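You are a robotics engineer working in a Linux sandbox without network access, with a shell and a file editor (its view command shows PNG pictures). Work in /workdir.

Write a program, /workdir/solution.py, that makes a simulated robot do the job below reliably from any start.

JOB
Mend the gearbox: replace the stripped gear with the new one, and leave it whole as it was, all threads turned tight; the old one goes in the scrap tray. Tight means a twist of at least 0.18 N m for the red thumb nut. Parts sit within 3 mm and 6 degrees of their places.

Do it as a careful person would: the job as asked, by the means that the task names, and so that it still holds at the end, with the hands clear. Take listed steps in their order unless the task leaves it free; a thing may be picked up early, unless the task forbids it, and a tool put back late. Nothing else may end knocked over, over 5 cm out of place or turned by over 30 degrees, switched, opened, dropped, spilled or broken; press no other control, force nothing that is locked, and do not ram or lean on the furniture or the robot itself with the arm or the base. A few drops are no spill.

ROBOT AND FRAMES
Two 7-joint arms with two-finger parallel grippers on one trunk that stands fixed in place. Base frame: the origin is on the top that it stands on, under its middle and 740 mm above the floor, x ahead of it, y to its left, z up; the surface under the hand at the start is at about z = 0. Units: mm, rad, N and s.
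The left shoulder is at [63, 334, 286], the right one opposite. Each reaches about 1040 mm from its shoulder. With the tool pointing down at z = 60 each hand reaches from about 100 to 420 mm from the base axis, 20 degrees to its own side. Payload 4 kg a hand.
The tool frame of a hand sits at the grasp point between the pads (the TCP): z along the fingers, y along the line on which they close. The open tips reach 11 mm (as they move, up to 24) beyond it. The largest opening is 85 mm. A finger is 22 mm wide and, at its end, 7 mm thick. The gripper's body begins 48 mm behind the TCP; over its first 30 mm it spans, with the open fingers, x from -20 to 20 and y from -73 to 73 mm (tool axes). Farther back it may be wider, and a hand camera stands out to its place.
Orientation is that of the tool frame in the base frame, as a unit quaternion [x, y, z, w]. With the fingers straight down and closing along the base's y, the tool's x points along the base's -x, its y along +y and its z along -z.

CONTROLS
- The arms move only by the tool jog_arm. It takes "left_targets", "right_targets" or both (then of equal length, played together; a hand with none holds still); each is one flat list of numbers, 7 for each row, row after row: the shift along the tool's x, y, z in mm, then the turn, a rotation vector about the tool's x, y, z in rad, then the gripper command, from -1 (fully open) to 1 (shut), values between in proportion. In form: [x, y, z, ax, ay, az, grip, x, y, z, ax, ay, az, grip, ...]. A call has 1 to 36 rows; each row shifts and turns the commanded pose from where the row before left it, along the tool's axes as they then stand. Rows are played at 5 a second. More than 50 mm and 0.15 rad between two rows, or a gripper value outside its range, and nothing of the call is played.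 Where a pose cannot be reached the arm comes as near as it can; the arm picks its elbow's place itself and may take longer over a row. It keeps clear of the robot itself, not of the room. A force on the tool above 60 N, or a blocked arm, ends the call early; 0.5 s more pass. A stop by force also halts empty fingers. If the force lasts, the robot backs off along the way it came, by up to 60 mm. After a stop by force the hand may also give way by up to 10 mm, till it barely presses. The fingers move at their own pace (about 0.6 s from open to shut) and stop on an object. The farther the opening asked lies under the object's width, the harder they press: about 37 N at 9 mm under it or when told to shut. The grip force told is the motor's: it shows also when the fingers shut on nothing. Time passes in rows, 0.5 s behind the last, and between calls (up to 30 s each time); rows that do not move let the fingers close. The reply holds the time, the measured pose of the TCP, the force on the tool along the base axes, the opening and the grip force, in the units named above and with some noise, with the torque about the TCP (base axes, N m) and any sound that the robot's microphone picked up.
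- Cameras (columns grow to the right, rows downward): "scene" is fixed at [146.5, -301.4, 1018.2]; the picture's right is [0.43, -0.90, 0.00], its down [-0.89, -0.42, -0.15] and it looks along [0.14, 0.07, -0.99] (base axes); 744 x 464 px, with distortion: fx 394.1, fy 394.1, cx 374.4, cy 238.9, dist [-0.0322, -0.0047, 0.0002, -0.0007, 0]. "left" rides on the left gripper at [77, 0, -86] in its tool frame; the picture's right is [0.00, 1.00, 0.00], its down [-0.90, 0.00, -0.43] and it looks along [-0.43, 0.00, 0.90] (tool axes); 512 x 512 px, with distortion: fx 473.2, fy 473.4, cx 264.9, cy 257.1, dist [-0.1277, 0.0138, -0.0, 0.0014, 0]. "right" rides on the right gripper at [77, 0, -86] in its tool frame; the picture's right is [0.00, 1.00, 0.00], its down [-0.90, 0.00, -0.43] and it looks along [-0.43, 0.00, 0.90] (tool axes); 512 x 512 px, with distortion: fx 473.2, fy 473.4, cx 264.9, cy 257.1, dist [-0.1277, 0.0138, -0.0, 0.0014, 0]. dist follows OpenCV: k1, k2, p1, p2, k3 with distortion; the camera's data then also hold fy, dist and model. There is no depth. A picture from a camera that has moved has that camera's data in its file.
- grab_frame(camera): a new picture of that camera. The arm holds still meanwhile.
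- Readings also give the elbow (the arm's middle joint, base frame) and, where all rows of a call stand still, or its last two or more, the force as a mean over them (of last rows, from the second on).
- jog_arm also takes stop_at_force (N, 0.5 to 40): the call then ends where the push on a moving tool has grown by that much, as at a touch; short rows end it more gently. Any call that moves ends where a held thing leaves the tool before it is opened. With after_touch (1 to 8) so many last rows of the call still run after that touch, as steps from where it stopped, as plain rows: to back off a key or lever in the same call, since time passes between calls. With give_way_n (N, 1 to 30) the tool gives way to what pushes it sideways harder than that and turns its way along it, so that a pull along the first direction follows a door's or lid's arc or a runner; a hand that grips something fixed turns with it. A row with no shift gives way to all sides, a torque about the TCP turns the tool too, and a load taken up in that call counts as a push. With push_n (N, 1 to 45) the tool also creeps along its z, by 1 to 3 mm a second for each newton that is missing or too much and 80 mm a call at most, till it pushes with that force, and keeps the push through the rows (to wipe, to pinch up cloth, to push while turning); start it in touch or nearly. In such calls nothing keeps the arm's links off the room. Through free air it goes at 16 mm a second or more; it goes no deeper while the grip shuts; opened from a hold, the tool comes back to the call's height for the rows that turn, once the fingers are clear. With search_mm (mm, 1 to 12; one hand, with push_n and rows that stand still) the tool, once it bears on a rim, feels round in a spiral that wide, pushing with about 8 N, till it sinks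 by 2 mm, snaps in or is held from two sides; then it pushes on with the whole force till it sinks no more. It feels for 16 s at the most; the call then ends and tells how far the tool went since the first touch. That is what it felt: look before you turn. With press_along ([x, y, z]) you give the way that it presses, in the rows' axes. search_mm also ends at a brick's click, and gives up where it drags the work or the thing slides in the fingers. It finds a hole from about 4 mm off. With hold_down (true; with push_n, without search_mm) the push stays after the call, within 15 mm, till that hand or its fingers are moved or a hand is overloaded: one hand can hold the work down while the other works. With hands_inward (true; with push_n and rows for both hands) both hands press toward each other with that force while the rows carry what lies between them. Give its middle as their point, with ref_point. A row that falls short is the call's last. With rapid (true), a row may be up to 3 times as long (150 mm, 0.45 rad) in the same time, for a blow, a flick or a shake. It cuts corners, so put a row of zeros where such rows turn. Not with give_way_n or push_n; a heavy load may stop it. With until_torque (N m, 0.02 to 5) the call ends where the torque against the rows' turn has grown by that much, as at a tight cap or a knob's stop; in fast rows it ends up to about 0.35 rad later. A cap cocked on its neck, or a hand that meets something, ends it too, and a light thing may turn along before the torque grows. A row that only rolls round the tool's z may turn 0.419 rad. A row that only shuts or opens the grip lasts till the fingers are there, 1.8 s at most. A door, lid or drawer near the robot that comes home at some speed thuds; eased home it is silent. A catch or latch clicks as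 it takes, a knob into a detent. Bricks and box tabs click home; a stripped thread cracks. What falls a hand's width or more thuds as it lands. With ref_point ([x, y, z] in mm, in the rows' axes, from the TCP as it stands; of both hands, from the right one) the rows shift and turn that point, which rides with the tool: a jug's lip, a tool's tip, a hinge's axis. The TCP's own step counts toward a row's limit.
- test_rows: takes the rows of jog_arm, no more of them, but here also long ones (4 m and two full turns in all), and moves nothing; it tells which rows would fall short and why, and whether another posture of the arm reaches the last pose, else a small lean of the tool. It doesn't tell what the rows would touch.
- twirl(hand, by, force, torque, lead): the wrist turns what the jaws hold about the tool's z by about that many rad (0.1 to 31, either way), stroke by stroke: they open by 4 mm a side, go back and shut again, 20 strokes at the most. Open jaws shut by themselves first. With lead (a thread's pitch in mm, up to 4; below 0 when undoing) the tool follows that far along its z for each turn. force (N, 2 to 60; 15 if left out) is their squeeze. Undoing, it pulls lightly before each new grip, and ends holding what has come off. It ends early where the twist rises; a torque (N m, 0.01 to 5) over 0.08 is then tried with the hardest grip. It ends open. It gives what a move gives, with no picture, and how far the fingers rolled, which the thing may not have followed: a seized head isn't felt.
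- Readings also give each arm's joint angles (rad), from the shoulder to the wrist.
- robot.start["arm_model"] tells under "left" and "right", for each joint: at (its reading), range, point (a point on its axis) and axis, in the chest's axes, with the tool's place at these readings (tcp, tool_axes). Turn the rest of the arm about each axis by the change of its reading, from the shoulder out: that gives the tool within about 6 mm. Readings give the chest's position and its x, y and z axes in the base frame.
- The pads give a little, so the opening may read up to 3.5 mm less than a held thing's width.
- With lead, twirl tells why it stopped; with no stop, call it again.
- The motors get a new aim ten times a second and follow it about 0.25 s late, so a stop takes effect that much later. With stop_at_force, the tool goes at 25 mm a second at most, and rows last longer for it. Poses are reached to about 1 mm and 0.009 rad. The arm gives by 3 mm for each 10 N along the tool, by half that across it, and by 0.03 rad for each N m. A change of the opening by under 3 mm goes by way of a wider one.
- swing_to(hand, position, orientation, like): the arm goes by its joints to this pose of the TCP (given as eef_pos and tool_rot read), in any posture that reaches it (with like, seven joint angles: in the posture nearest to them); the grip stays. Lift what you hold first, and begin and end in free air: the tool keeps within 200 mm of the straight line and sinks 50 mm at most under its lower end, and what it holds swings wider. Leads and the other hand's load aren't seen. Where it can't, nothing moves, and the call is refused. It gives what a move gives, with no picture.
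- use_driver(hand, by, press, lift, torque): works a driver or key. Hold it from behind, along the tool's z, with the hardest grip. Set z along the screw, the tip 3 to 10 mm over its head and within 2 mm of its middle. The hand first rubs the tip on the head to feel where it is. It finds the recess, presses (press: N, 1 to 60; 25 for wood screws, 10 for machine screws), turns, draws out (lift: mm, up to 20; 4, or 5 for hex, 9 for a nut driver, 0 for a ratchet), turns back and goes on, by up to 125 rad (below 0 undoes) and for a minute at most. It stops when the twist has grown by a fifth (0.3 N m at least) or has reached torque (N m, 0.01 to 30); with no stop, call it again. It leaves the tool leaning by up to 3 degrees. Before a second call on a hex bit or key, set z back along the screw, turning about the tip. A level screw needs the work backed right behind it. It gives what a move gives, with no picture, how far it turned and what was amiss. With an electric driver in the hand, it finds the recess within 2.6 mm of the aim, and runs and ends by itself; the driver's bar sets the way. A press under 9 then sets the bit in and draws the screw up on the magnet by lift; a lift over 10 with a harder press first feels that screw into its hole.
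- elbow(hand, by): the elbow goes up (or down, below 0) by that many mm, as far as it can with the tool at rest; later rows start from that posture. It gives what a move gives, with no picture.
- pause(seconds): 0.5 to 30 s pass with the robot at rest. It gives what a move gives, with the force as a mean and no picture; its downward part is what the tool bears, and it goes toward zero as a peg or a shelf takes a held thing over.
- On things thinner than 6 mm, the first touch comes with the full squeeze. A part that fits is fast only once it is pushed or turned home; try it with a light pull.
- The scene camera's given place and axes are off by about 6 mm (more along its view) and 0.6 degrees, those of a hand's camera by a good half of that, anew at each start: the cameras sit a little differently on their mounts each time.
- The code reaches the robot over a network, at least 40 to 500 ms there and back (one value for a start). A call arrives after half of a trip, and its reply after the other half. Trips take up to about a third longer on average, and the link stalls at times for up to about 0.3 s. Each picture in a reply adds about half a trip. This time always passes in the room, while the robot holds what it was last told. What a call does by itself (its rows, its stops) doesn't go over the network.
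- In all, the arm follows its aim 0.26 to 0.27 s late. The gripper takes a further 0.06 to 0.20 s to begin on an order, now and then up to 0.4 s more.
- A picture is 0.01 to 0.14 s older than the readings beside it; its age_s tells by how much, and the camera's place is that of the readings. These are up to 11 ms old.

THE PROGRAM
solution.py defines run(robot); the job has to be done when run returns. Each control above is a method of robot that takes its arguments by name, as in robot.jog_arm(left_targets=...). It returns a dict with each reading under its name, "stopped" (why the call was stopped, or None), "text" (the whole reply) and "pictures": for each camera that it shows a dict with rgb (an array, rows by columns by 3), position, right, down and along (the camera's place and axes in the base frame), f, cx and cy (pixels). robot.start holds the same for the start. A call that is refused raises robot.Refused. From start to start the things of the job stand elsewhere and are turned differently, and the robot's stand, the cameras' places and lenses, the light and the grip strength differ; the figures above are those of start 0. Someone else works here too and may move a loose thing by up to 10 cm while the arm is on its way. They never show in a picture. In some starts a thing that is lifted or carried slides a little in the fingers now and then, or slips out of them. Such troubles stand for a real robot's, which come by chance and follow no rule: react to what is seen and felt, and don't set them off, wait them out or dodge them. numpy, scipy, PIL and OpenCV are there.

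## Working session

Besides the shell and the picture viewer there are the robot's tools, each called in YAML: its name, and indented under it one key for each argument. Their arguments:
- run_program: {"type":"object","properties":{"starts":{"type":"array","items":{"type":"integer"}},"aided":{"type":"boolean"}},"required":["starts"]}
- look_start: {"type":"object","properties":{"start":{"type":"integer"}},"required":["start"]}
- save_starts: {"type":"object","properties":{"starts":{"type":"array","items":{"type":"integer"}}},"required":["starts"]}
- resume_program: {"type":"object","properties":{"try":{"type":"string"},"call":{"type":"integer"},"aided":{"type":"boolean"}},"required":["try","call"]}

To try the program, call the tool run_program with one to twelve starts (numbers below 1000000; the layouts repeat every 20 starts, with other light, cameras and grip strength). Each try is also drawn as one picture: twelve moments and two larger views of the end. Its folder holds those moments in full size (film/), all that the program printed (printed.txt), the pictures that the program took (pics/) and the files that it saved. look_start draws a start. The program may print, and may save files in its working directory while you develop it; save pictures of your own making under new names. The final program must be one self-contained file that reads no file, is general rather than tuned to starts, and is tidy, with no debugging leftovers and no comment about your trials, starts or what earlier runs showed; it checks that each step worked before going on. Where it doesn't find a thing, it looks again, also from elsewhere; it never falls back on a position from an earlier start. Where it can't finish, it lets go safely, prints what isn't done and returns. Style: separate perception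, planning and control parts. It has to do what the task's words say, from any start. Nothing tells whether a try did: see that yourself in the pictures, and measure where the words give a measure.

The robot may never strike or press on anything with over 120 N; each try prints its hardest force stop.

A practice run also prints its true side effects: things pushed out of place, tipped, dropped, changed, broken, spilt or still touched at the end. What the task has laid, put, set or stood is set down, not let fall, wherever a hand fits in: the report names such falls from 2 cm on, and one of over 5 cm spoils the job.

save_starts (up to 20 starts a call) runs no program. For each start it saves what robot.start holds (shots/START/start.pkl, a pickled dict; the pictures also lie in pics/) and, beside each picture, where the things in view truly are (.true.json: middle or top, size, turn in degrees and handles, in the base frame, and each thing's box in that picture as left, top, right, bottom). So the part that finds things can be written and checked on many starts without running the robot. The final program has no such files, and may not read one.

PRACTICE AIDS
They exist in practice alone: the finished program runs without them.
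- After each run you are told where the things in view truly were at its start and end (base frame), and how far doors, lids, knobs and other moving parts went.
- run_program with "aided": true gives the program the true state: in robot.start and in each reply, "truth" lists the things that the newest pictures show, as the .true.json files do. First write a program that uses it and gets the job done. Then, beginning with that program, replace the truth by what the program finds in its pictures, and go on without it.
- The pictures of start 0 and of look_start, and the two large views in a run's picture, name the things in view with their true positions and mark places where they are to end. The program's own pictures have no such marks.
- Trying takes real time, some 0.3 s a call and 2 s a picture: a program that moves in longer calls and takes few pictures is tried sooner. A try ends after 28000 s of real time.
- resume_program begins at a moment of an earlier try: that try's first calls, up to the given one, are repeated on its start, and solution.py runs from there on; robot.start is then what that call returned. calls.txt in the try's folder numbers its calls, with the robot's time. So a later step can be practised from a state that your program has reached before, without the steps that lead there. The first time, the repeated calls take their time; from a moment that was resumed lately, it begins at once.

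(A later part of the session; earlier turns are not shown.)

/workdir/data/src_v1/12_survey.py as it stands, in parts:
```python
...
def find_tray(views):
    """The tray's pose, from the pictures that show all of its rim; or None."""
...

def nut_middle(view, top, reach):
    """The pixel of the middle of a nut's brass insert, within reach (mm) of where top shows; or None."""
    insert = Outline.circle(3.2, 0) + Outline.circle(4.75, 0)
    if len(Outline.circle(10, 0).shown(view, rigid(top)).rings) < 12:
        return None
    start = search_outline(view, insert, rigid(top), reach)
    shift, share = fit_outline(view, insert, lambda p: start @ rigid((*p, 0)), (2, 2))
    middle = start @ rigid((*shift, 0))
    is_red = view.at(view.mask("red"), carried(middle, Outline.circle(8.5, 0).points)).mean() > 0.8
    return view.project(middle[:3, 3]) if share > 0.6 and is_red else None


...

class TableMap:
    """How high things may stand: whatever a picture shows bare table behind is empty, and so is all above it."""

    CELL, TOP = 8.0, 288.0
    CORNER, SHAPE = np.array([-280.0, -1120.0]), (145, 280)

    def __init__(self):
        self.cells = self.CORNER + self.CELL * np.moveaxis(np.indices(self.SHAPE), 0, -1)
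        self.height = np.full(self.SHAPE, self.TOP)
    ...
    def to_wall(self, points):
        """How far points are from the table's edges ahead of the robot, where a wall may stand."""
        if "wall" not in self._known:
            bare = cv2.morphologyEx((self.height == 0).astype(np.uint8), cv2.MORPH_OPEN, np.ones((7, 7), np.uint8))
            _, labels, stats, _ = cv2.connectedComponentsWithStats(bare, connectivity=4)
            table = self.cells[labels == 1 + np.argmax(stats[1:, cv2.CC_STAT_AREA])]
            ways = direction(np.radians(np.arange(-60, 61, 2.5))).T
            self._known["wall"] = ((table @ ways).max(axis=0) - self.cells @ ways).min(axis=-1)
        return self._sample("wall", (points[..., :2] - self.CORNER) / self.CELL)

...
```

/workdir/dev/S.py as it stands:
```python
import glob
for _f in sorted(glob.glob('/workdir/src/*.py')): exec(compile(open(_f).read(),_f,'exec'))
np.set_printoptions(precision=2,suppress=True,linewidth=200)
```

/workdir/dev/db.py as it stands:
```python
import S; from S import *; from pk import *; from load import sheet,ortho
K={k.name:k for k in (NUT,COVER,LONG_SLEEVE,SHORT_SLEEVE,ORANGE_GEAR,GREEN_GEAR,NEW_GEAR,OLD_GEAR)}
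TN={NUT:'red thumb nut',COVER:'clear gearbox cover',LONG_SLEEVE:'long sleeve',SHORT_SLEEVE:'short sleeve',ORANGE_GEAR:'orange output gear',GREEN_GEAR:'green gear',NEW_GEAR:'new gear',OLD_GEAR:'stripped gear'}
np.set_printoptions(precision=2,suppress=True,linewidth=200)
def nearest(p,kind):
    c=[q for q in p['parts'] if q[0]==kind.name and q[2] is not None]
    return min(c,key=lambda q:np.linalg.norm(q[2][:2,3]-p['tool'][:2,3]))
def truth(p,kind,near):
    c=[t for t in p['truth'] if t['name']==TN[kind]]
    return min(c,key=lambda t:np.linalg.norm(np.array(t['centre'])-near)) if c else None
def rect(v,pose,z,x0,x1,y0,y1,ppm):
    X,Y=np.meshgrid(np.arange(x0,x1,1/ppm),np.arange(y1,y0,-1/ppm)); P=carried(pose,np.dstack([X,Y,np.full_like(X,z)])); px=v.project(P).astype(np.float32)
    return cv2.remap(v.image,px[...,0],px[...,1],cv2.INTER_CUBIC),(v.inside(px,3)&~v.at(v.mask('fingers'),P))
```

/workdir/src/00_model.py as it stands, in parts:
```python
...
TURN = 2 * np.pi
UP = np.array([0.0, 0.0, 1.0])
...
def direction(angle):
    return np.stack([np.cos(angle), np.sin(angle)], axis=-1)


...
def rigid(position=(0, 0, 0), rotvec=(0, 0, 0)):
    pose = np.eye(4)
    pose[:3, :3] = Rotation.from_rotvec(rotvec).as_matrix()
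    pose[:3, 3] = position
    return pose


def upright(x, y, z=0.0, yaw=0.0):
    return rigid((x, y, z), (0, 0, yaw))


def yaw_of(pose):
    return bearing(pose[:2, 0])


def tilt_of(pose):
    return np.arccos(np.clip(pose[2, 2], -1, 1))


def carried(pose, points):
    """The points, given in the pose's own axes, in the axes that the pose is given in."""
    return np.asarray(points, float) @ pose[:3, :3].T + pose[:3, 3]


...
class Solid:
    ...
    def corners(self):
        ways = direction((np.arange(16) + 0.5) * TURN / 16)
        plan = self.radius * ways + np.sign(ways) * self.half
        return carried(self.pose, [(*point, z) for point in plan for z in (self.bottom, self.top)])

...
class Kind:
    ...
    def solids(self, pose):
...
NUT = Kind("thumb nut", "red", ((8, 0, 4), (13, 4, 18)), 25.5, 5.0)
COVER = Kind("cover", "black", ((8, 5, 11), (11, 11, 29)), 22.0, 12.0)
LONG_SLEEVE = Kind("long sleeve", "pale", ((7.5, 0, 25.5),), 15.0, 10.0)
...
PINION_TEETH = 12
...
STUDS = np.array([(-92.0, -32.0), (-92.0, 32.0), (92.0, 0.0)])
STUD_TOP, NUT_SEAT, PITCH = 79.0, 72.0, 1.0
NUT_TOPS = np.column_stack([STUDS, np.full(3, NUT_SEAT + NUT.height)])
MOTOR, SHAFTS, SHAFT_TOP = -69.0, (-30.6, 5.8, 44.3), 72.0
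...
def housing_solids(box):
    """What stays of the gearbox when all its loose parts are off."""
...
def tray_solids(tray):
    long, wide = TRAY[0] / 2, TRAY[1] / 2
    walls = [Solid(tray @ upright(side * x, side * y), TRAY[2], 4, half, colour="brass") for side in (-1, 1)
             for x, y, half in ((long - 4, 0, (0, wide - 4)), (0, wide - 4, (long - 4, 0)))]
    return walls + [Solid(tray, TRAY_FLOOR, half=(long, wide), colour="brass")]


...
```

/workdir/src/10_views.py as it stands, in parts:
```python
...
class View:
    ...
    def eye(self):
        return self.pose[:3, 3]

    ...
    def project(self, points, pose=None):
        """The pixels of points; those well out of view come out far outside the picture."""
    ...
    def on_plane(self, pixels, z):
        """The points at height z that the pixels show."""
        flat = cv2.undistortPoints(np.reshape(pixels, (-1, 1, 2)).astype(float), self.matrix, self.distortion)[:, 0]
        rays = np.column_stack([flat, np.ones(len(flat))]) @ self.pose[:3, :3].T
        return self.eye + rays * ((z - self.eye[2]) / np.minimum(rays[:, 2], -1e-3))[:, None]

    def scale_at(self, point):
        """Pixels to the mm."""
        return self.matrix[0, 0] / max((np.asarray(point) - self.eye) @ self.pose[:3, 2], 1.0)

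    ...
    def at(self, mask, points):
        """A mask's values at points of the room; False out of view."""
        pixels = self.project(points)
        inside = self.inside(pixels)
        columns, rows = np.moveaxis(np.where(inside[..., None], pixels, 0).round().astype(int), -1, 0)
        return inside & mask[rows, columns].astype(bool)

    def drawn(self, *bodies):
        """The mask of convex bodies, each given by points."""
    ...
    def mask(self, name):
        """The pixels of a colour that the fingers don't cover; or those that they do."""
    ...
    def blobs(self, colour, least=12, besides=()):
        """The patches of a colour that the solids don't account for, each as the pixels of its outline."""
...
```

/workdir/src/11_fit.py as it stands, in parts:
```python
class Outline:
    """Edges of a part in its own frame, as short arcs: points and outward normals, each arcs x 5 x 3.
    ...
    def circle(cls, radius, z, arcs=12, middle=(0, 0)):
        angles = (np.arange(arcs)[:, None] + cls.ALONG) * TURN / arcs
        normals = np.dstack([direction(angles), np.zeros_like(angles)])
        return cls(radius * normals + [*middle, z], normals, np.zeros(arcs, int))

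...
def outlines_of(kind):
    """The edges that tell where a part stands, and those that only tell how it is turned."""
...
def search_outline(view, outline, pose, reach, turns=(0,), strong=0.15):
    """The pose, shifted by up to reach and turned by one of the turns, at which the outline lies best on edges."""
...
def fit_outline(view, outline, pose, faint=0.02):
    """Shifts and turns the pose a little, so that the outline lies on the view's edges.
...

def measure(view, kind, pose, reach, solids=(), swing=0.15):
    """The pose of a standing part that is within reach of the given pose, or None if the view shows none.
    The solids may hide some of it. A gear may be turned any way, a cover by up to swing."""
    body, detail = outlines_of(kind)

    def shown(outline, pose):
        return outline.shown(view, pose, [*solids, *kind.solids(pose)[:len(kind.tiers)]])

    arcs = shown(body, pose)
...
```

```bash
cd /workdir; cat dev/ins_exp.py; ls runs | tr '\n' ' '; ls runs/020_start2; for d in runs/01[789]*; do echo "## $d"; grep -E "EXP|TRY|jiggle|search|TIGHT|mom" $d/log.txt 2>/dev/null | cut -c1-220 | head -14; done | head -90
```

```text
MODEL={'left': {'at': [2.36056, -0.7388, 1.50255, 1.5968, 0.73758, 1.59628, 2.28307], 'range': [[-3.05433, 3.05433], [-2.19911, 2.19911], [-3.05433, 3.05433], [0.03491, 2.53073], [-3.05433, 3.05433], [-2.04204, 2.04204], [-3.05433, 3.05433]], 'point': [[60.0, 330.0, -128.3], [63.8, 326.2, 0.0], [168.9, 421.4, 155.6], [265.9, 518.1, 315.4], [398.5, 357.5, 325.2], [467.6, 277.3, 328.0], [467.7, 277.1, 160.6]], 'axis': [[0.0, 0.0, -1.0], [0.704, -0.7102, 0.0], [0.4783, 0.4741, 0.7392], [0.5718, 0.4708, -0.6719], [0.6539, -0.7562, 0.0266], [0.7564, 0.6541, 0.0005], [0.0011, -0.0005, -1.0]], 'slides': [False, False, False, False, False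, False, False], 'tcp': [467.9, 277.1, 18.5], 'tool_axes': [[-1.0, -0.0006, -0.0011], [-0.0006, 1.0, -0.0005], [0.0011, -0.0005, -1.0]]}, 'right': {'at': [0.23876, 0.15132, -0.45256, 1.50168, 0.06615, 1.5036, 2.44974], 'range': [[-3.05433, 3.05433], [-2.19911, 2.19911], [-3.05433, 3.05433], [0.03491, 2.53073], [-3.05433, 3.05433], [-2.04204, 2.04204], [-3.05433, 3.05433]], 'point': [[60.0, -330.0, -128.3], [61.3, -335.2, 0.0], [93.6, -333.9, 208.0], [120.4, -321.5, 416.4], [276.6, -184.0, 402.9], [357.9, -116.5, 395.8], [357.8, -116.3, 228.3]], 'axis': [[0.0, 0.0, 1.0], [-0.2365, 0.9716, 0.0], [-0.1465, -0.0357, -0.9886], [-0.6327, 0.7715, 0.066], [-0.7687, -0.6361, 0.067], [-0.6375, 0.7704, 0.0001], [0.0, -0.0001, 1.0]], 'slides': [False, False, False, False, False, False, False], 'tcp': [357.8, -116.3, 86.3], 'tool_axes': [[-1.0, 0.0005, 0.0], [0.0005, 1.0, 0.0001], [0.0, 0.0001, -1.0]]}}
CHEST=[0.1, 0.1, 285.7]

def run(robot):
    say('keys', 'arm_model' in robot.start)
    robot.start['arm_model']=MODEL; robot.start['chest position']=CHEST
    R=Spy(robot); job=STATE['job']=Job(R); h=job.hands[1]; h.opening=0; t=robot.start['t']; S0=h.stance.copy(); say('t',t,S0)
    def raw(rows,**k):
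        rep=R.jog_arm(right_targets=rows,**k); h._read(rep); h._take_up(0.0); return rep
    def state(tag): say(tag,'d',h.pose[:3,3]-S0[:3],'F',h.force,'w',h.width)
    def tr(name): return [(q['centre'],q['yaw'],q['tilt']) for q in STATE['truth'] if q['name']==name]
    try:
      if t>900:
        for rnd in range(2):
            h.move(h.stance,opening=38); h.move(S0+[0,0,0,0.8,0]); h.set_opening(0)
            for i in range(16):
                rows,aims=h._rows(h.aim,[(h.stance-[0,0,0,0.06,0],0)]*3); rep=R.jog_arm(right_targets=rows); h._read(rep); h.aim=aims[-1]; h.stance=h.stance-[0,0,0,0.06,0]
                h.look(); say('turn %.1f'%np.degrees(wrap(yaw_of(h.pose)-S0[3]-0.8)),'Mz',rep['right_moment'],'F',h.force,h.width,[q[1] for q in tr('red thumb nut') if abs(q[0][0]-183)<3])
        say([k for k in rep])
        return
      name,depth={6:('new gear',57),7:('long sleeve',37),8:('clear gearbox cover',15)}[int(t//100)]
      for off in ((1.8,0,0),(3,0,0),(0,3,0),(4,2,0),(0,0,0.12 if t<700 else 0.02)):
        S1=S0+[off[0],off[1],0,off[2],0]; h.align(S1); ok=h.lower(raised(S1,-depth-2),6,step=1.5); state('off %s plain'%(off,))
        if h.pose[2,3]-S0[2]>-depth+2:
            if off[2] and t<700:
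                rep=raw([v for a in [0.02]*7+[-0.02]*14 for v in (0,0,0,0,0,a,1)],push_n=3); state('  wiggle'); h.look(); say(tr(name))
            else:
                rep=raw([0,0,0,0,0,0,1]*2,push_n=8,search_mm=5); state('  search'); say('   ',[l for l in rep['text'].split('\n') if not l.startswith(('left','right','chest','t:'))])
                h.lower(raised(h.stance,S0[2]-depth-2-h.stance[2]),6,step=1.5); state('  on')
        h.look(); say('   ',tr(name))
        h.lower(at_height(h.stance,S0[2]),15); state('  up')
    except Exception: say(traceback.format_exc())
002_start7 003_start7 005_start17 006_start17 007_start17 007_start18 008_start17 008_start18 008_start19 008_start2 008_start8 009_start17 010_start0 010_start1 010_start2 010_start3 010_start4 010_start5 010_start6 010_start7 010_start8 010_start9 011_start4 011_start7 012_start0 012_start1 012_start10 012_start11 012_start13 012_start16 012_start5 012_start6 012_start8 012_start9 013_start0 013_start17 013_start4 013_start7 014_start0 014_start17 014_start7 015_start1 015_start10 015_start11 015_start13 015_start16 015_start2 015_start3 015_start5 015_start6 015_start7 015_start8 015_start9 016_start17 017_start17 018_start17 019_start17 020_start0 020_start1 020_start10 020_start12 020_start17 020_start18 020_start2 020_start6 020_start7 020_start9 calls.txt
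film
film.png
log.txt
pics
pics.pk
printed.txt
solution.py
## runs/017_start17
 677.7 #6   search d [ -0.5   0.2 -57.5] F [-0.1 -0.1  3.7] w 27.0
 696.5 #14   search d [ -0.2   0.1 -57.8] F [-0.3 -0.4  4.2] w 27.0
 714.8 #23   search d [ -0.8   0.2 -58.6] F [-0.  -0.4  3.1] w 27.0
 734.2 #32   search d [ -0.7   0.2 -58.9] F [-0.2 -0.6  4. ] w 27.0
## runs/018_start17
 771.6 #6   search d [ -0.3  -0.9 -37.1] F [-0.2 -0.4  4.9] w 14.6
 786.1 #12   search d [ -0.7  -1.4 -37. ] F [-0.1 -0.4  5.3] w 14.6
 804.2 #20   search d [ -1.1  -1.1 -37.1] F [-0.  -0.4  5.8] w 14.6
 821.2 #29   search d [  7.4   6.3 -16. ] F [ 0.2 -0.8  6.9] w 14.6
## runs/019_start17
 841.5 #13   search d [ 3.2 -1.3 -9.3] F [-1.3 -0.7  5.9] w 21.8
 856.7 #22   search d [ -0.6   1.3 -16.4] F [ 0.3 -2.7  5.4] w 21.8
 873.0 #30   search d [  3.2  -1.5 -11. ] F [-0.1 -2.   6. ] w 21.8
 885.5 #39   search d [ -0.4   2.4 -12.9] F [-0.5  0.3  5.2] w 21.8
```

```bash
cd /workdir; cut -c1-330 runs/016_start17/log.txt | head -40; cut -c1-400 runs/017_start17/log.txt | head -24; cut -c1-200 runs/019_start17/log.txt | grep -v "^.*reply" | head -30
```

```text
   0.0 #0 keys True
   0.0 #0 t 933.2 [182.4 140.2 100.9  -0.4   0. ]
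 938.6 #5 turn -3.1 Mz [-0.22, 0.03, 0.06] F [ 0.5 -3.4  0.9] 26.1 [-68.0]
 940.2 #7 turn -6.2 Mz [-0.22, 0.06, 0.04] F [-0.2 -3.3  0.9] 26.1 [-71.0]
 941.9 #9 turn -9.8 Mz [-0.07, -0.09, 0.17] F [ 1.2 -3.3  0.9] 26.1 [-71.0]
 943.5 #11 turn -13.4 Mz [-0.21, -0.08, 0.1] F [ 1.3 -0.8  0.1] 25.7 [-72.0]
 945.1 #13 turn -16.8 Mz [0.01, -0.07, 0.16] F [ 2.2 -1.3  0.3] 25.1 [-72.0]
 946.7 #15 turn -20.0 Mz [0.18, 0.02, 0.17] F [ 0.8 -1.1  0.4] 25.1 [-73.0]
 948.3 #17 turn -23.5 Mz [-0.2, 0.09, 0.11] F [ 0.2 -0.2  0.4] 25.1 [-76.0]
 950.0 #19 turn -27.0 Mz [-0.07, 0.03, 0.21] F [ 0.3 -0.2  0.6] 25.1 [-78.0]
 951.6 #21 turn -30.2 Mz [0.01, -0.05, 0.26] F [0.  0.2 0.4] 25.1 [-81.0]
 953.2 #23 turn -33.6 Mz [0.02, -0.02, 0.33] F [-0.1 -0.3  0.7] 25.1 [-83.0]
 954.8 #25 turn -37.0 Mz [-0.22, 0.14, 0.27] F [0.4 0.3 0.1] 25.1 [-86.0]
 956.5 #27 turn -40.4 Mz [-0.28, 0.11, 0.29] F [0.2 0.1 0.6] 25.6 [-88.0]
 958.1 #29 turn -43.9 Mz [0.16, -0.12, 0.32] F [-0.1 -0.3  0.2] 25.6 [-90.0]
 959.7 #31 turn -47.3 Mz [0.24, -0.09, 0.25] F [ 0.1 -0.1  0.1] 25.6 [-90.0]
 961.3 #33 turn -51.0 Mz [0.16, -0.14, 0.23] F [0.2 0.2 0.2] 26.1 [-90.0]
 962.9 #35 turn -54.2 Mz [0.22, -0.14, 0.15] F [ 0.5 -0.4  0.1] 26.1 [-91.0]
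 968.8 #40 turn -3.2 Mz [0.12, 0.04, 0.13] F [0.2 0.1 0.4] 25.6 [-91.0]
 970.4 #42 turn -6.7 Mz [0.12, 0.1, 0.1] F [0.  0.7 0.2] 25.2 [-91.0]
 972.0 #44 turn -9.7 Mz [-0.11, 0.1, 0.13] F [-0.5 -0.1  0.8] 25.2 [-91.0]
 973.6 #46 turn -13.1 Mz [-0.24, -0.03, 0.28] F [-0.1  0.4  0.4] 25.4 [-91.0]
 975.3 #48 turn -16.4 Mz [0.23, -0.01, 0.29] F [0.1 0.3 0.2] 25.4 [-92.0]
 976.9 #50 turn -19.8 Mz [-0.3, 0.04, 0.23] F [0.5 0.  0.5] 26.0 [-92.0]
 979.3 #52 turn -23.6 Mz [-0.3, 0.02, 0.07] F [ 0.   0.6 -0.1] 26.0 [-92.0]
 980.9 #54 turn -27.1 Mz [0.12, 0.03, 0.19] F [ 0.2  0.4 -0.4] 26.0 [-92.0]
 982.6 #56 turn -30.2 Mz [-0.22, 0.02, 0.08] F [ 0.4  0.3 -0.4] 26.0 [-92.0]
 984.3 #58 turn -34.1 Mz [0.01, 0.0, 0.17] F [-0.6  0.7 -0.3] 25.4 [-92.0]
 985.9 #60 turn -37.5 Mz [0.18, -0.07, 0.05] F [-1.5  0.3  0. ] 25.4 [-92.0]
 987.5 #62 turn -40.8 Mz [-0.25, 0.1, 0.16] F [-0.   0.3  0. ] 25.4 [-93.0]
 989.1 #64 turn -43.9 Mz [0.21, -0.16, 0.27] F [ 0.1  0.5 -0.2] 25.4 [-93.0]
 990.8 #66 turn -47.3 Mz [0.07, -0.02, 0.35] F [-1.5  1.   0. ] 25.4 [-93.0]
 993.1 #68 turn -51.1 Mz [0.18, -0.12, 0.24] F [ 0.1 -1.   0.6] 25.4 [-94.0]
 994.8 #70 turn -54.3 Mz [-0.12, 0.06, 0.22] F [ 1.5 -1.1  2.5] 26.2 [-94.0]
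 994.8 #70 ['stopped', 'text', 't', 'left_eef_pos', 'left_tool_rot', 'left_ft_force', 'left_mean force', 'left_moment', 'left_gripper_width', 'left_finger_force', 'left_joint angles', 'left_elbow', 'right_eef_pos', 'right_tool_rot', 'right_ft_force', 'right_mean force', 'right_moment', 'right_gripper_width', 'right_finger_force'
   0.0 #0 keys True
   0.0 #0 t 664.0 [216.   80.3 112.2   1.4   0. ]
 670.2 #5    reply [219.1  81.4 106. ] F [-0.2 -0.4  1.1] w 27.0 stopped in row 7 (right hand): touch
 670.2 #5 off (1.8, 0, 0) plain d [ 3.1  1.1 -6.2] F [-0.2 -0.4  1.1] w 27.0
 677.7 #6    reply [215.5  80.5  54.7] F [0.2 0.  0.5] w 27.0 the right tool went since the first touch: [-4.0, -1.1, -51.4] | stopped in row 2 (right hand): it sank and bears again, or is held from two sides
 677.7 #6   search d [ -0.5   0.2 -57.5] F [-0.1 -0.1  3.7] w 27.0
 677.7 #6     ['the right tool went since the first touch: [-4.0, -1.1, -51.4]', 'stopped in row 2 (right hand): it sank and bears again, or is held from two sides; the commanded pose is now the measured one']
 679.2 #7    reply [215.6  80.7  54.7] F [0.4 0.3 0.6] w 27.0 stopped in row 2 (right hand): touch
 679.2 #7   on d [ -0.4   0.4 -57.5] F [0.4 0.3 0.6] w 27.0
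 679.2 #8     [([215.0, 79.0, 31.0], -145.0, 0)]
 683.3 #9   up d [-0.7  0.2  0.7] F [ 0.3 -0.2 -0.1] w 27.0
 688.4 #13    reply [219.4  81.4 105.7] F [ 0.1  0.3 -0.5] w 27.0 stopped in row 8 (right hand): touch
 688.4 #13 off (3, 0, 0) plain d [ 3.4  1.1 -6.5] F [ 0.1  0.3 -0.5] w 27.0
 696.5 #14    reply [215.8  80.4  54.4] F [0.2 0.4 0.9] w 27.0 the right tool went since the first touch: [-3.8, -0.9, -51.2] | stopped in row 2 (right hand): it sank and bears again, or is held from two sides
 696.5 #14   search d [ -0.2   0.1 -57.8] F [-0.3 -0.4  4.2] w 27.0
 696.5 #14     ['the right tool went since the first touch: [-3.8, -0.9, -51.2]', 'stopped in row 2 (right hand): it sank and bears again, or is held from two sides; the commanded pose is now the measured one']
 697.7 #15   on d [ -0.3   0.  -57.8] F [ 0.3 -0.6  2.3] w 27.0
 697.7 #16     [([215.0, 78.0, 31.0], -145.0, 0)]
 701.7 #17   up d [ 0.   0.1 -0.1] F [-0.6 -0.4 -0.1] w 27.0
 707.5 #22    reply [216.4  82.6 105.3] F [-0.3 -0.5  0.2] w 27.0 stopped in row 7 (right hand): touch
 707.5 #22 off (0, 3, 0) plain d [ 0.4  2.3 -6.9] F [-0.3 -0.5  0.2] w 27.0
 714.8 #23    reply [215.2  80.5  53.6] F [-0.2  0.4  1.1] w 27.0 the right tool went since the first touch: [-1.3, -2.7, -51.4] | stopped in row 2 (right hand): it sank and bears again, or is held from two sides
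 714.8 #23   search d [ -0.8   0.2 -58.6] F [-0.  -0.4  3.1] w 27.0
 714.8 #23     ['the right tool went since the first touch: [-1.3, -2.7, -51.4]', 'stopped in row 2 (right hand): it sank and bears again, or is held from two sides; the commanded pose is now the measured one']
   0.0 #0 keys True
   0.0 #0 t 818.2 [214.6  58.7 118.   -0.    0. ]
 825.5 #5 off (1.8, 0, 0) plain d [  0.9   1.2 -15.1] F [ 0.3 -0.4 -1.4] w 21.8
 825.5 #6     [([216.0, 48.0, 82.0], -90.0, 0)]
 827.4 #7   up d [0.5 1.  0.7] F [-0.4 -0.3 -1.3] w 21.8
 833.0 #12 off (3, 0, 0) plain d [ 2.5  0.4 -4.2] F [-1.1 -0.7  0. ] w 21.8
 841.5 #13   search d [ 3.2 -1.3 -9.3] F [-1.3 -0.7  5.9] w 21.8
 841.5 #13     ['the right tool went since the first touch: [0.5, -1.8, -5.1]', 'stopped in row 2 (right hand): it sank and bears again, or is held from two sides; the commanded pose is now the measur
 843.2 #14   on d [ 3.4 -0.5 -9.1] F [-0.4  0.8  0.4] w 21.8
 843.2 #15     [([218.0, 46.0, 88.0], -92.0, 3)]
 844.8 #16   up d [ 3.2 -0.8 -0.7] F [ 0.   0.4 -1.6] w 21.8
 850.6 #21 off (0, 3, 0) plain d [ 0.4  3.6 -5.2] F [ 0.6 -3.9  0.7] w 21.8
 856.7 #22   search d [ -0.6   1.3 -16.4] F [ 0.3 -2.7  5.4] w 21.8
 856.7 #22     ['the right tool went since the first touch: [-0.8, -2.0, -11.1]', 'stopped in row 2 (right hand): it sank and bears again, or is held from two sides; the commanded pose is now the meas
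 857.7 #23   on d [ -0.6   1.4 -16.3] F [ 0.5  0.4 -0.4] w 21.8
 857.7 #24     [([214.0, 48.0, 82.0], -90.0, 0)]
 859.7 #25   up d [-0.3  2.   0.5] F [-0.3  0.4 -1.8] w 21.8
 864.7 #29 off (4, 2, 0) plain d [ 3.7  2.1 -6.1] F [-1.3 -0.9  1.1] w 21.8
 873.0 #30   search d [  3.2  -1.5 -11. ] F [-0.1 -2.   6. ] w 21.8
 873.0 #30     ['the right tool went since the first touch: [-0.1, -3.7, -5.0]', 'stopped in row 2 (right hand): it sank and bears again, or is held from two sides; the commanded pose is now the measu
 874.4 #31   on d [ 3.2 -0.4 -7.8] F [-0.7  2.2 -1.4] w 21.8
 874.4 #32     [([218.0, 47.0, 91.0], -92.0, 1)]
 875.8 #33   up d [ 3.5 -1.6 -0.8] F [ 0.6 -0.2 -0.1] w 21.8
 881.8 #38 off (0, 0, 0.02) plain d [ 0.   0.8 -6.9] F [0.2 0.4 1. ] w 21.8
 885.5 #39   search d [ -0.4   2.4 -12.9] F [-0.5  0.3  5.2] w 21.8
 885.5 #39     ['the right tool went since the first touch: [-0.3, 1.8, -6.1]', 'stopped in row 2 (right hand): it sank and bears again, or is held from two sides; the commanded pose is now the measur
 887.1 #40   on d [ -0.2   2.  -12.7] F [-0.3  0.1  0.4] w 21.8
 887.1 #41     [([214.0, 48.0, 88.0], -91.0, 3)]
 888.9 #42   up d [0.  2.5 0.2] F [ 0.9  0.1 -1. ] w 21.8
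```

```bash
cd /workdir; python3 - <<'EOF'
import re
p='src/11_fit.py'; s=open(p).read()
i=s.index('def measure(')
s=s[:i]+'''def measure(view, kind, pose, reach, solids=(), swing=0.15, least=0.62):
    """The pose of a standing part within reach of the given pose, or None if less than the least share of its
    edges shows. The solids may hide some. A gear may be turned any way, a cover by up to swing."""
    body, detail = outlines_of(kind)

    def shown(outline, pose):
        return outline.shown(view, pose, [*solids, *kind.solids(pose)[:len(kind.tiers)]])

    def fitted(outline, pose, **options):
        arcs = shown(outline, pose)
        pose, on_edge = fit_outline(view, arcs, pose, **options) if len(arcs) > 5 else (None, [0])
        return pose if np.mean(on_edge) >= least else None

    arcs = shown(body, pose)
    if len(arcs) < 6:
        return None
    turns = np.arange(-4, 5) * TURN / 9 / kind.teeth if kind.teeth else (0,)
    found = fitted(body, search_outline(view, arcs, pose, reach, turns))
    if found is None:
        return None
    pose = found if kind.teeth else pose @ upright(*(np.linalg.inv(pose) @ found)[:2, 3])
    if kind.pinion:
        count = kind.teeth // np.gcd(kind.teeth, PINION_TEETH)
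        return search_outline(view, detail, pose, 0, (np.arange(count) - count // 2) * TURN / kind.teeth)
    if kind is COVER and swing:
        turned = search_outline(view, detail, pose, 0, np.arange(-swing, swing, 0.008), strong=0.04)
        turned = search_outline(view, detail, turned, 1.5, np.arange(-0.04, 0.041, 0.004), strong=0.04)
        turned = fitted(detail, turned, faint=0.006)
        return None if turned is None else pose @ upright(0, 0, 0, yaw_of(turned) - yaw_of(pose))
    return pose


def recognise(view, kind, pose, reach, solids=(), swing=0.15):
    """As measure, but the part's widest face must also show its colour; steel has none of its own."""
    pose = measure(view, kind, pose, reach, solids, swing)
    if pose is None or kind is LONG_SLEEVE:
        return pose
    face = Outline.circle(0.75 * kind.radius + 0.6, max(kind.tiers)[2], 24)
    face = face.shown(view, pose, [*solids, *kind.solids(pose)[:len(kind.tiers)]])
    return pose if len(face) and view.at(view.mask(kind.colour), carried(pose, face.points)).mean() > 0.5 else None
'''
open(p,'w').write(s)

p='src/12_survey.py'; s=open(p).read()
i=s.index('def nut_middle('); j=s.index('class TableMap')
s=s[:i]+'''def nut_top(view, seat, reach):
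    """The pixel of the middle of the top of a nut that stands within reach of the seat; or None."""
    if len(Outline.circle(10, NUT.height).shown(view, seat)) < 12:
        return None
    pose = recognise(view, NUT, seat, reach)
    return None if pose is None else view.project(carried(pose, (0, 0, NUT.height)))


def calibrate(camera, views, box, box_is_exact):
    """Finds how the camera sits on its mount, and the gearbox's exact pose, from views of the nuts.
    Gives that pose, or None if the views don't settle it."""
    trust = np.full(4, 10.0) if box_is_exact else np.array([0, 0, 1 / 3, 0])
    expected = np.array([*box[:3, 3], yaw_of(box) * 100])
    for reach in (14, 2):
        seen = [(view, i, nut_top(view, box @ upright(*stud, NUT_SEAT), reach))
                for view in views for i, stud in enumerate(STUDS)]
        seen = [(view, i, pixel) for view, i, pixel in seen if pixel is not None]
        if len(seen) < (6 if box_is_exact else 10) or len({i for _, i, _ in seen}) < 3:
            break

        def errors(p):
            mount, tops = rigid(p[:3], p[3:6] / 500), carried(upright(*p[6:9], p[9] / 100), NUT_TOPS)
            misses = [view.project(tops[i], view.given @ mount) - pixel for view, i, pixel in seen]
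            return np.concatenate([*misses, p[:6] / 10, (p[6:] - expected) * trust])

        fit = least_squares(errors, [*np.zeros(6), *expected], loss="soft_l1", f_scale=0.5)
        camera.mount, box = rigid(fit.x[:3], fit.x[3:6] / 500), upright(*fit.x[6:9], fit.x[9] / 100)
    else:
        camera.calibrated = np.median(np.abs(fit.fun[:2 * len(seen)])) < 0.8
    if not camera.calibrated:
        camera.mount = np.eye(4)
    return box if camera.calibrated else None


'''+s[j:]
s=s.replace('''            ways = direction(np.radians(np.arange(-60, 61, 2.5))).T
''','''            ways = direction(np.radians(cv2.minAreaRect(table.astype(np.float32))[2]) + np.arange(4) * TURN / 4)
            ways = ways[ways[:, 0] > 0.5].T
''')
open(p,'w').write(s)
EOF
cat > src/13_search.py <<'EOF'


def patches(view, kind, solids):
    """The patches that have a part's colour and size and that the solids don't account for.
    Gives each as its pixels, with the point where the part's middle would be if it lay on the table."""
    alike = [solid for solid in solids if solid.colour == kind.colour]
    for outline in view.blobs(kind.colour, besides=alike):
        middle, radius = cv2.minEnclosingCircle(view.on_plane(outline, kind.height / 2)[:, :2].astype(np.float32))
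        if 0.5 * kind.radius < radius < 1.5 * kind.reach + 3:
            yield outline, np.array([*middle, kind.height / 2])


def sightings(view, kind, solids):
    """Points where the view may show a part of this kind, among bare table and known things."""
    known = view.mask("table") | view.drawn(*(solid.corners() for solid in solids))
    round_about = Outline.circle(kind.reach + 8, 0).points
    return [point for _, point in patches(view, kind, solids) if view.at(known, point + round_about).mean() > 0.6]


def agreed(views, kind, pose, reach, solids, swing=0.15):
    """The poses, the one amid the others first, on which two or more views agree for a standing part."""
    poses = [recognise(view, kind, pose, reach, solids, swing) for view in views]
    poses = [pose for pose in poses if pose is not None]
    limit = 1.2 if views[0].camera.calibrated else 12
    groups = [[pose] + [other for other in poses if 0 < np.linalg.norm((other - pose)[:3, 3]) < limit] for pose in poses]
    return max((group for group in groups if len(group) > 1), key=len, default=[])


def find_on_axis(views, part, solids):
    """The pose of a part that stands, at any height, on its own shaft or studs; or None."""
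    top = STUD_TOP + 4 if part.kind in (NUT, COVER) else SHAFT_TOP + 2
    best, least = None, np.inf
    for z in np.arange(part.seat[2, 3], top, 1.5):
        poses = agreed(views, part.kind, upright(*part.seat[:2, 3], z, yaw_of(part.seat)), 2, solids)
        if poses:
            spread = np.array([pose[:2, 3] for pose in poses]).std(axis=0).sum() - len(poses)
            if spread < least:
                best, least = poses[0], spread
    return best


def fit_silhouettes(views, kind, point, solids):
    """The pose, in any attitude, of a part near the point, from the convex hulls of its patches; or None."""
    ways, rims = direction(np.arange(24) * TURN / 24).T, kind.rims(24) - kind.height / 2 * UP
    seen = []
    for view in views:
        near = [(np.linalg.norm(middle - point), outline) for outline, middle in patches(view, kind, solids)]
        near = [(distance, outline) for distance, outline in near if distance < 45 + kind.reach]
        if near:
            seen.append((view, (min(near, key=lambda item: item[0])[1] @ ways).max(axis=0) + 0.5))
    if len(seen) < 2:
        return None

    def errors(values, attitude):
        points = carried(rigid(values[:3]) @ attitude @ rigid(rotvec=(*values[3:] / 20, 0)), rims)
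        spare = np.concatenate([((view.project(points) @ ways).max(axis=0) - hull) / view.scale_at(point)
                                for view, hull in seen])
        lowest = points[:, 2].min()
        return np.append(spare * np.where(spare > 0, 0.7, 1), [3 * min(lowest, 0), lowest, lowest])

    attitudes = [rigid(), rigid(rotvec=(np.pi, 0, 0))]
    attitudes += [upright(0, 0, 0, yaw) @ rigid(rotvec=(0, np.pi / 2, 0)) for yaw in np.arange(6) * TURN / 6]
    fits = [(least_squares(errors, [*point, 0, 0], loss="soft_l1", f_scale=0.5, max_nfev=25, args=(attitude,)), attitude)
            for attitude in attitudes[:1 if kind is COVER else None]]
    fit, attitude = min(fits, key=lambda item: item[0].cost)
    pose = rigid(fit.x[:3]) @ attitude @ rigid(rotvec=(*fit.x[3:] / 20, 0))
    if kind.reversible and tilt_of(pose) > np.pi / 2:
        pose = pose @ rigid(rotvec=(np.pi, 0, 0))
    DEBUG[:] = [np.median(np.abs(fit.fun)), sorted(round(f.cost, 1) for f, _ in fits)]
    return pose @ upright(0, 0, -kind.height / 2)
DEBUG=[0,0]
EOF
cat > dev/s1.py <<'EOF'
from db import *
import sys,time
def setup(p,kind):
    sol=housing_solids(p['box'])
    for name,place,pose in p['parts']:
        if pose is not None and place!='hand': sol+=K[name].solids(pose)
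    return sol
def cases(run):
    P=views(run,S); tr=find_tray([p['view'] for p in P[:40]]); groups={}
    for p in P:
        if p['tag'].startswith('/drop'): groups.setdefault(p['tag'].rsplit('/',1)[0],{}).setdefault(p['tag'].rsplit('/',1)[1],[]).append(p)
    for g,d in groups.items():
        if 'far' not in d: continue
        kind=K[g.split(':')[1]]; p=d['far'][0]; sol=setup(p,kind)+(tray_solids(tr) if tr is not None else [])
        others=[q[2][:3,3] for q in p['parts'] if q[0]==kind.name and q[2] is not None]
        T=[t for q in d['far']+d.get('near',[]) for t in q['truth'] if t['name']==TN[kind] and all(np.linalg.norm(np.array(t['centre'])[:2]-o[:2])>12 for o in others)]
        yield g,kind,d,sol,(T[-1] if T else None),P
if __name__=='__main__':
  for run in sorted(os.path.basename(f)[:-3] for f in glob.glob('/workdir/data/drops/*.pk'))[int(sys.argv[1])::2]:
    for g,kind,d,sol,t,P in cases(run):
        if t is None: continue
        c=np.array(t['centre']); ss=[sightings(p['view'],kind,sol) for p in d['far']]
        hit=[int(min([np.linalg.norm((s-c)[:2]) for s in x],default=999)) for x in ss]
        near=[p['view'] for p in d.get('near',[])]; t0=time.time(); pt=np.array([*c[:2]+[4,-3],kind.height/2])
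        A=agreed(near,kind,upright(*pt[:2]),12,sol,np.pi) if near else []; t1=time.time()
        F=fit_silhouettes(near,kind,pt,sol); t2=time.time()
        print(run[4:],g[6:],'tilt',t['tilt'],'z',c[2],'| far',hit,'n',[len(x) for x in ss],'| agreed %d/%d'%(len(A),len(near)),A and kind.middle(A[0])-c,'| hull',F is not None and (kind.middle(F)-c,round(np.degrees(tilt_of(F))),round(DEBUG[0],2),DEBUG[1][:8:2]),'%.1f %.1f'%(t1-t0,t2-t1),flush=True)
EOF
cd dev; (python3 s1.py 0 > /tmp/s0.txt 2>&1 & python3 s1.py 1 > /tmp/s1.txt 2>&1; wait); cat /tmp/s0.txt /tmp/s1.txt | sed 's/np.float64//g; s/array//g' | sort -k2,3 | cut -c1-220
```

```text
start12 cover:fly tilt 0 z 15.0 | far [12, 11, 11] n [3, 2, 1] | agreed 0/4 [] | hull (([ 6.65,  9.1 , -1.82]), 13, (0.34), [(17.1)]) 0.2 0.1
start2 cover:fly tilt 0 z 15.0 | far [12, 11, 10] n [2, 1, 1] | agreed 0/4 [] | hull (([ 1.15,  8.93, -0.01]), 26, (0.42), [(16.8)]) 0.4 0.1
start6 cover:fly tilt 0 z 15.0 | far [12, 11] n [2, 3] | agreed 0/4 [] | hull (([-9.67,  4.38, -1.79]), 5, (0.23), [(12.1)]) 0.2 0.1
start9 cover:fly tilt 0 z 15.0 | far [12, 85, 9] n [2, 1, 1] | agreed 0/4 [] | hull (([ 0.19, 11.25, -1.86]), 5, (0.2), [(9.3)]) 0.2 0.1
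start17 cover:seat tilt 0 z 15.0 | far [50, 55, 58] n [6, 7, 5] | agreed 0/4 [] | hull (([-2.35, 13.19, -3.05]), 6, (0.32), [(13.0)]) 0.4 0.1
start18 cover:seat tilt 3 z 97.0 | far [9, 21, 49] n [7, 5, 2] | agreed 0/4 [] | hull (([ 0.91, 12.2 , -1.38]), 3, (0.33), [(116.0)]) 0.0 0.1
start7 cover:seat tilt 3 z 97.0 | far [55, 36, 48] n [3, 3, 2] | agreed 0/4 [] | hull (([ 0.67, 12.1 , -1.54]), 4, (0.37), [(116.7)]) 0.0 0.1
start12 green gear:fly tilt 0 z 10.0 | far [1, 2] n [1, 1] | agreed 0/0 [] | hull False 0.0 0.0
start17 green gear:lean tilt 0 z 10.0 | far [0, 2, 2] n [1, 1, 1] | agreed 4/4 [ 1.03  1.05 -0.  ] | hull (([1.51, 0.93, 1.09]), 2, (0.15), [(2.1), (2.3), (2.3), (27.3)]) 2.8 0.2
start2 green gear:lean tilt 0 z 10.0 | far [0, 0, 2] n [1, 1, 1] | agreed 4/4 [-1.05  0.37 -0.  ] | hull (([-0.9 , -0.14,  1.09]), 2, (0.11), [(1.9), (1.9), (2.1), (27.0)]) 2.6 0.2
start6 green gear:lean tilt 0 z 10.0 | far [1, 1, 1] n [1, 1, 1] | agreed 4/4 [ 0.26  0.24 -0.  ] | hull (([0.17, 0.52, 0.67]), 2, (0.17), [(2.4), (2.5), (2.5), (29.7)]) 2.9 0.2
start9 green gear:lean tilt 0 z 10.0 | far [1, 0, 2] n [1, 1, 1] | agreed 4/4 [-0.63  0.8   0.  ] | hull (([-0.97,  0.39,  0.78]), 2, (0.14), [(2.2), (2.2), (2.3), (28.0)]) 2.7 0.2
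start17 long sleeve:fly tilt 0 z 13.0 | far [8, 5, 2] n [1, 1, 1] | agreed 4/4 [ 0.48  1.17 -0.25] | hull (([ 0.33, -0.05,  1.18]), 8, (0.4), [(42.2), (42.3), (42.4), (42.4)]) 0.4 0.3
start6 long sleeve:fly tilt 0 z 13.0 | far [3, 5, 6] n [1, 1, 2] | agreed 4/4 [ 0.08 -0.18 -0.25] | hull (([0.32, 2.68, 1.42]), 16, (0.3), [(15.6), (16.0), (69.3), (69.5)]) 0.3 0.3
start2 long sleeve:lean tilt 0 z 13.0 | far [5, 5, 4] n [1, 1, 1] | agreed 4/4 [-1.27  0.3  -0.25] | hull (([-1.54, -0.47,  0.64]), 7, (2.0), [(107.6), (107.9), (108.1), (108.5)]) 0.4 0.5
start12 long sleeve:seat tilt 0 z 54.0 | far [25, 23, 23] n [1, 1, 1] | agreed 0/4 [] | hull (([ 0.9 , -0.02, -2.19]), 11, (2.38), [(154.7), (154.8), (155.2), (155.5)]) 0.0 0.3
start9 long sleeve:seat tilt 81 z 27.0 | far [10, 6, 999] n [1, 2, 0] | agreed 0/4 [] | hull (([-6.03,  1.36, -8.83]), 11, (1.66), [(88.5), (88.6), (89.1), (89.3)]) 0.2 0.4
start12 new gear:fly tilt 0 z 10.0 | far [0, 1] n [1, 2] | agreed 4/4 [-0.03  1.38 -0.  ] | hull (([0.24, 1.09, 1.26]), 3, (0.25), [(23.9), (24.2), (24.3), (49.8)]) 4.6 0.4
start18 new gear:fly tilt 0 z 10.0 | far [1, 1, 0] n [1, 1, 1] | agreed 4/4 [ 0.72  0.56 -0.  ] | hull (([0.62, 0.82, 0.51]), 1, (0.26), [(29.3), (29.3), (29.3), (56.0)]) 3.1 0.5
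start2 new gear:fly tilt 0 z 10.0 | far [0, 0, 0] n [1, 1, 1] | agreed 3/3 [-0.83  0.31  0.  ] | hull (([-0.17,  0.3 ,  2.02]), 4, (0.22), [(6.5), (6.6), (29.7), (30.1)]) 2.6 0.3
start7 new gear:fly tilt 0 z 10.0 | far [2, 1, 5] n [1, 1, 2] | agreed 4/4 [ 1.18  0.15 -0.  ] | hull (([1.63, 0.73, 1.06]), 2, (0.29), [(127.6), (128.0), (153.6), (153.6)]) 2.6 0.2
start0 new gear:lean tilt 0 z 10.0 | far [0, 0, 0] n [1, 1, 1] | agreed 3/4 [ 0.54 -0.12 -0.  ] | hull (([ 0.13, -0.55,  1.29]), 3, (0.25), [(113.1), (113.3), (137.6), (137.6)]) 5.6 0.5
start1 new gear:lean tilt 0 z 10.0 | far [1, 1, 0] n [1, 1, 2] | agreed 4/4 [-0.87 -0.28 -0.  ] | hull (([-0.53, -0.4 ,  1.42]), 3, (0.22), [(29.1), (29.4), (29.5), (54.3)]) 5.5 0.5
start17 new gear:lean tilt 0 z 10.0 | far [2, 2] n [1, 1] | agreed 4/4 [ 0.87  1.77 -0.  ] | hull (([1.01, 1.66, 1.2 ]), 3, (0.24), [(33.1), (33.2), (58.0), (58.0)]) 4.3 0.3
start6 new gear:lean tilt 0 z 10.0 | far [0, 0, 1] n [1, 1, 1] | agreed 4/4 [-0.13  0.04 -0.  ] | hull (([-0.32, -0.35,  1.62]), 4, (0.24), [(43.4), (43.5), (43.6), (68.8)]) 3.2 0.2
start9 new gear:lean tilt 0 z 10.0 | far [0, 1] n [1, 1] | agreed 4/4 [-1.03  0.9  -0.  ] | hull (([-0.75,  1.1 ,  1.15]), 2, (0.22), [(10.4), (10.5), (35.6), (35.6)]) 2.7 0.2
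start12 orange gear:fly tilt 0 z 21.0 | far [6, 4, 7] n [1, 1, 1] | agreed 4/4 [ 0.25  0.41 -0.  ] | hull (([ 0.44,  0.32, -0.09]), 0, (0.26), [(5.9), (89.8), (97.4), (98.5)]) 3.7 0.2
start17 orange gear:fly tilt 0 z 21.0 | far [7, 8, 3] n [1, 1, 1] | agreed 4/4 [0.48 1.08 0.  ] | hull (([ 0.27,  0.94, -0.01]), 0, (0.17), [(4.6), (87.1), (96.4), (100.0)]) 4.6 0.2
start6 orange gear:fly tilt 0 z 21.0 | far [3, 5, 3] n [1, 1, 1] | agreed 2/2 [ 0.26 -0.56 -0.  ] | hull (([-0.08, -0.4 ,  0.26]), 1, (0.26), [(4.5), (50.4), (52.8), (62.5)]) 1.9 0.3
start9 orange gear:fly tilt 0 z 21.0 | far [6, 5, 3] n [1, 1, 1] | agreed 4/4 [-0.72  0.35  0.  ] | hull (([-0.61,  0.46, -0.07]), 0, (0.24), [(5.0), (95.6), (97.5), (100.6)]) 2.8 0.2
start2 orange gear:lean tilt 0 z 21.0 | far [0, 3, 7] n [1, 1, 1] | agreed 3/3 [-0.59  0.76  0.  ] | hull (([-0.62,  0.55, -0.08]), 0, (0.28), [(4.8), (69.9), (72.7), (88.6)]) 2.3 0.2
start2 short sleeve:fly tilt 0 z 7.0 | far [1, 2, 1] n [2, 2, 2] | agreed 4/4 [-0.85 -0.11  0.25] | hull (([-0.65, -0.56,  1.61]), 2, (0.21), [(7.1), (28.4), (29.3), (29.5)]) 0.5 0.3
start6 short sleeve:fly tilt 0 z 7.0 | far [1, 0, 0] n [2, 1, 1] | agreed 4/4 [-0.15 -0.46  0.25] | hull (([-0.14, -0.32,  0.87]), 3, (0.28), [(7.5), (29.9), (30.1), (30.3)]) 0.4 0.2
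start17 short sleeve:lean tilt 0 z 7.0 | far [1] n [1] | agreed 4/4 [0.17 1.32 0.25] | hull (([0.5 , 1.09, 0.83]), 2, (0.19), [(4.9), (26.9), (27.8), (28.2)]) 0.6 0.4
start9 short sleeve:lean tilt 0 z 7.0 | far [1] n [1] | agreed 4/4 [-0.69  0.98  0.25] | hull (([-0.57,  0.92,  0.48]), 1, (0.21), [(4.8), (25.2), (25.8), (26.5)]) 0.4 0.3
start12 short sleeve:seat tilt 5 z 59.0 | far [15, 23, 2] n [3, 2, 2] | agreed 0/4 [] | hull (([-1.76,  0.1 , -1.7 ]), 37, (1.32), [(174.7), (179.4), (179.5), (186.3)]) 0.0 0.3
start17 stripped gear:lean tilt 0 z 10.0 | far [1, 3, 4] n [1, 1, 1] | agreed 4/4 [-0.98  3.3  -0.  ] | hull (([-0.91,  2.92, -0.39]), 0, (0.33), [(16.4), (16.4), (45.5), (45.5)]) 3.9 0.3
start6 stripped gear:lean tilt 0 z 10.0 | far [1, 3, 3] n [1, 1, 1] | agreed 4/4 [ 0.53 -2.45 -0.  ] | hull (([ 0.63, -1.95, -0.7 ]), 0, (0.51), [(20.7), (20.8), (20.8), (50.0)]) 3.2 0.2
start12 stripped gear:seat tilt 0 z 10.0 | far [3, 1, 4] n [1, 2, 1] | agreed 2/2 [-0.35 -1.58 -0.  ] | hull (([ 0.07, -1.32, -0.16]), 0, (0.61), [(11.9), (12.2), (38.4), (39.4)]) 1.6 0.2
start2 stripped gear:seat tilt 170 z 12.0 | far [5, 3, 1] n [1, 1, 1] | agreed 0/4 [] | hull (([0.67, 1.44, 0.05]), 168, (0.44), [(20.6), (20.9), (22.5), (23.0)]) 1.9 0.3
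start9 stripped gear:seat tilt 180 z 33.0 | far [14, 6, 15] n [1, 1, 1] | agreed 0/4 [] | hull (([-1.36,  2.6 , -1.23]), 176, (0.32), [(34.4), (44.6), (44.7), (45.4)]) 0.4 0.3
start17 thumb nut:fly tilt 0 z 9.0 | far [1, 1, 1] n [1, 1, 1] | agreed 4/4 [0.82 0.8  0.  ] | hull (([1.11, 0.63, 1.82]), 7, (0.28), [(6.7), (11.6), (12.8), (14.6)]) 0.4 0.3
start18 thumb nut:fly tilt 0 z 9.0 | far [1, 2, 2] n [1, 1, 1] | agreed 4/4 [0.52 0.44 0.  ] | hull (([0.68, 0.27, 1.33]), 2, (0.21), [(4.1), (9.5), (11.7), (12.9)]) 0.3 0.3
start12 thumb nut:lean tilt 0 z 9.0 | far [2] n [1] | agreed 4/4 [0.36 0.38 0.  ] | hull (([0.55, 0.52, 1.35]), 2, (0.22), [(3.6), (9.5), (10.3), (26.3)]) 0.4 0.2
start2 thumb nut:lean tilt 180 z 9.0 | far [0, 0, 0] n [1, 1, 1] | agreed 0/1 [] | hull False 0.1 0.0
start7 thumb nut:lean tilt 180 z 9.0 | far [1, 1, 0] n [1, 1, 1] | agreed 2/4 [0.78 0.34 0.  ] | hull (([ 0.71,  0.4 , -0.14]), 180, (0.26), [(5.7), (14.9), (24.0), (36.4)]) 0.2 0.3
start9 thumb nut:lean tilt 180 z 9.0 | far [0, 0] n [1, 1] | agreed 0/0 [] | hull False 0.0 0.0
start6 thumb nut:seat tilt 0 z 86.0 | far [41, 41, 39] n [1, 1, 1] | agreed 0/4 [] | hull (([ 0.17, -1.42,  2.88]), 28, (0.57), [(93.2), (93.6), (94.3), (94.6)]) 0.0 0.3
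```

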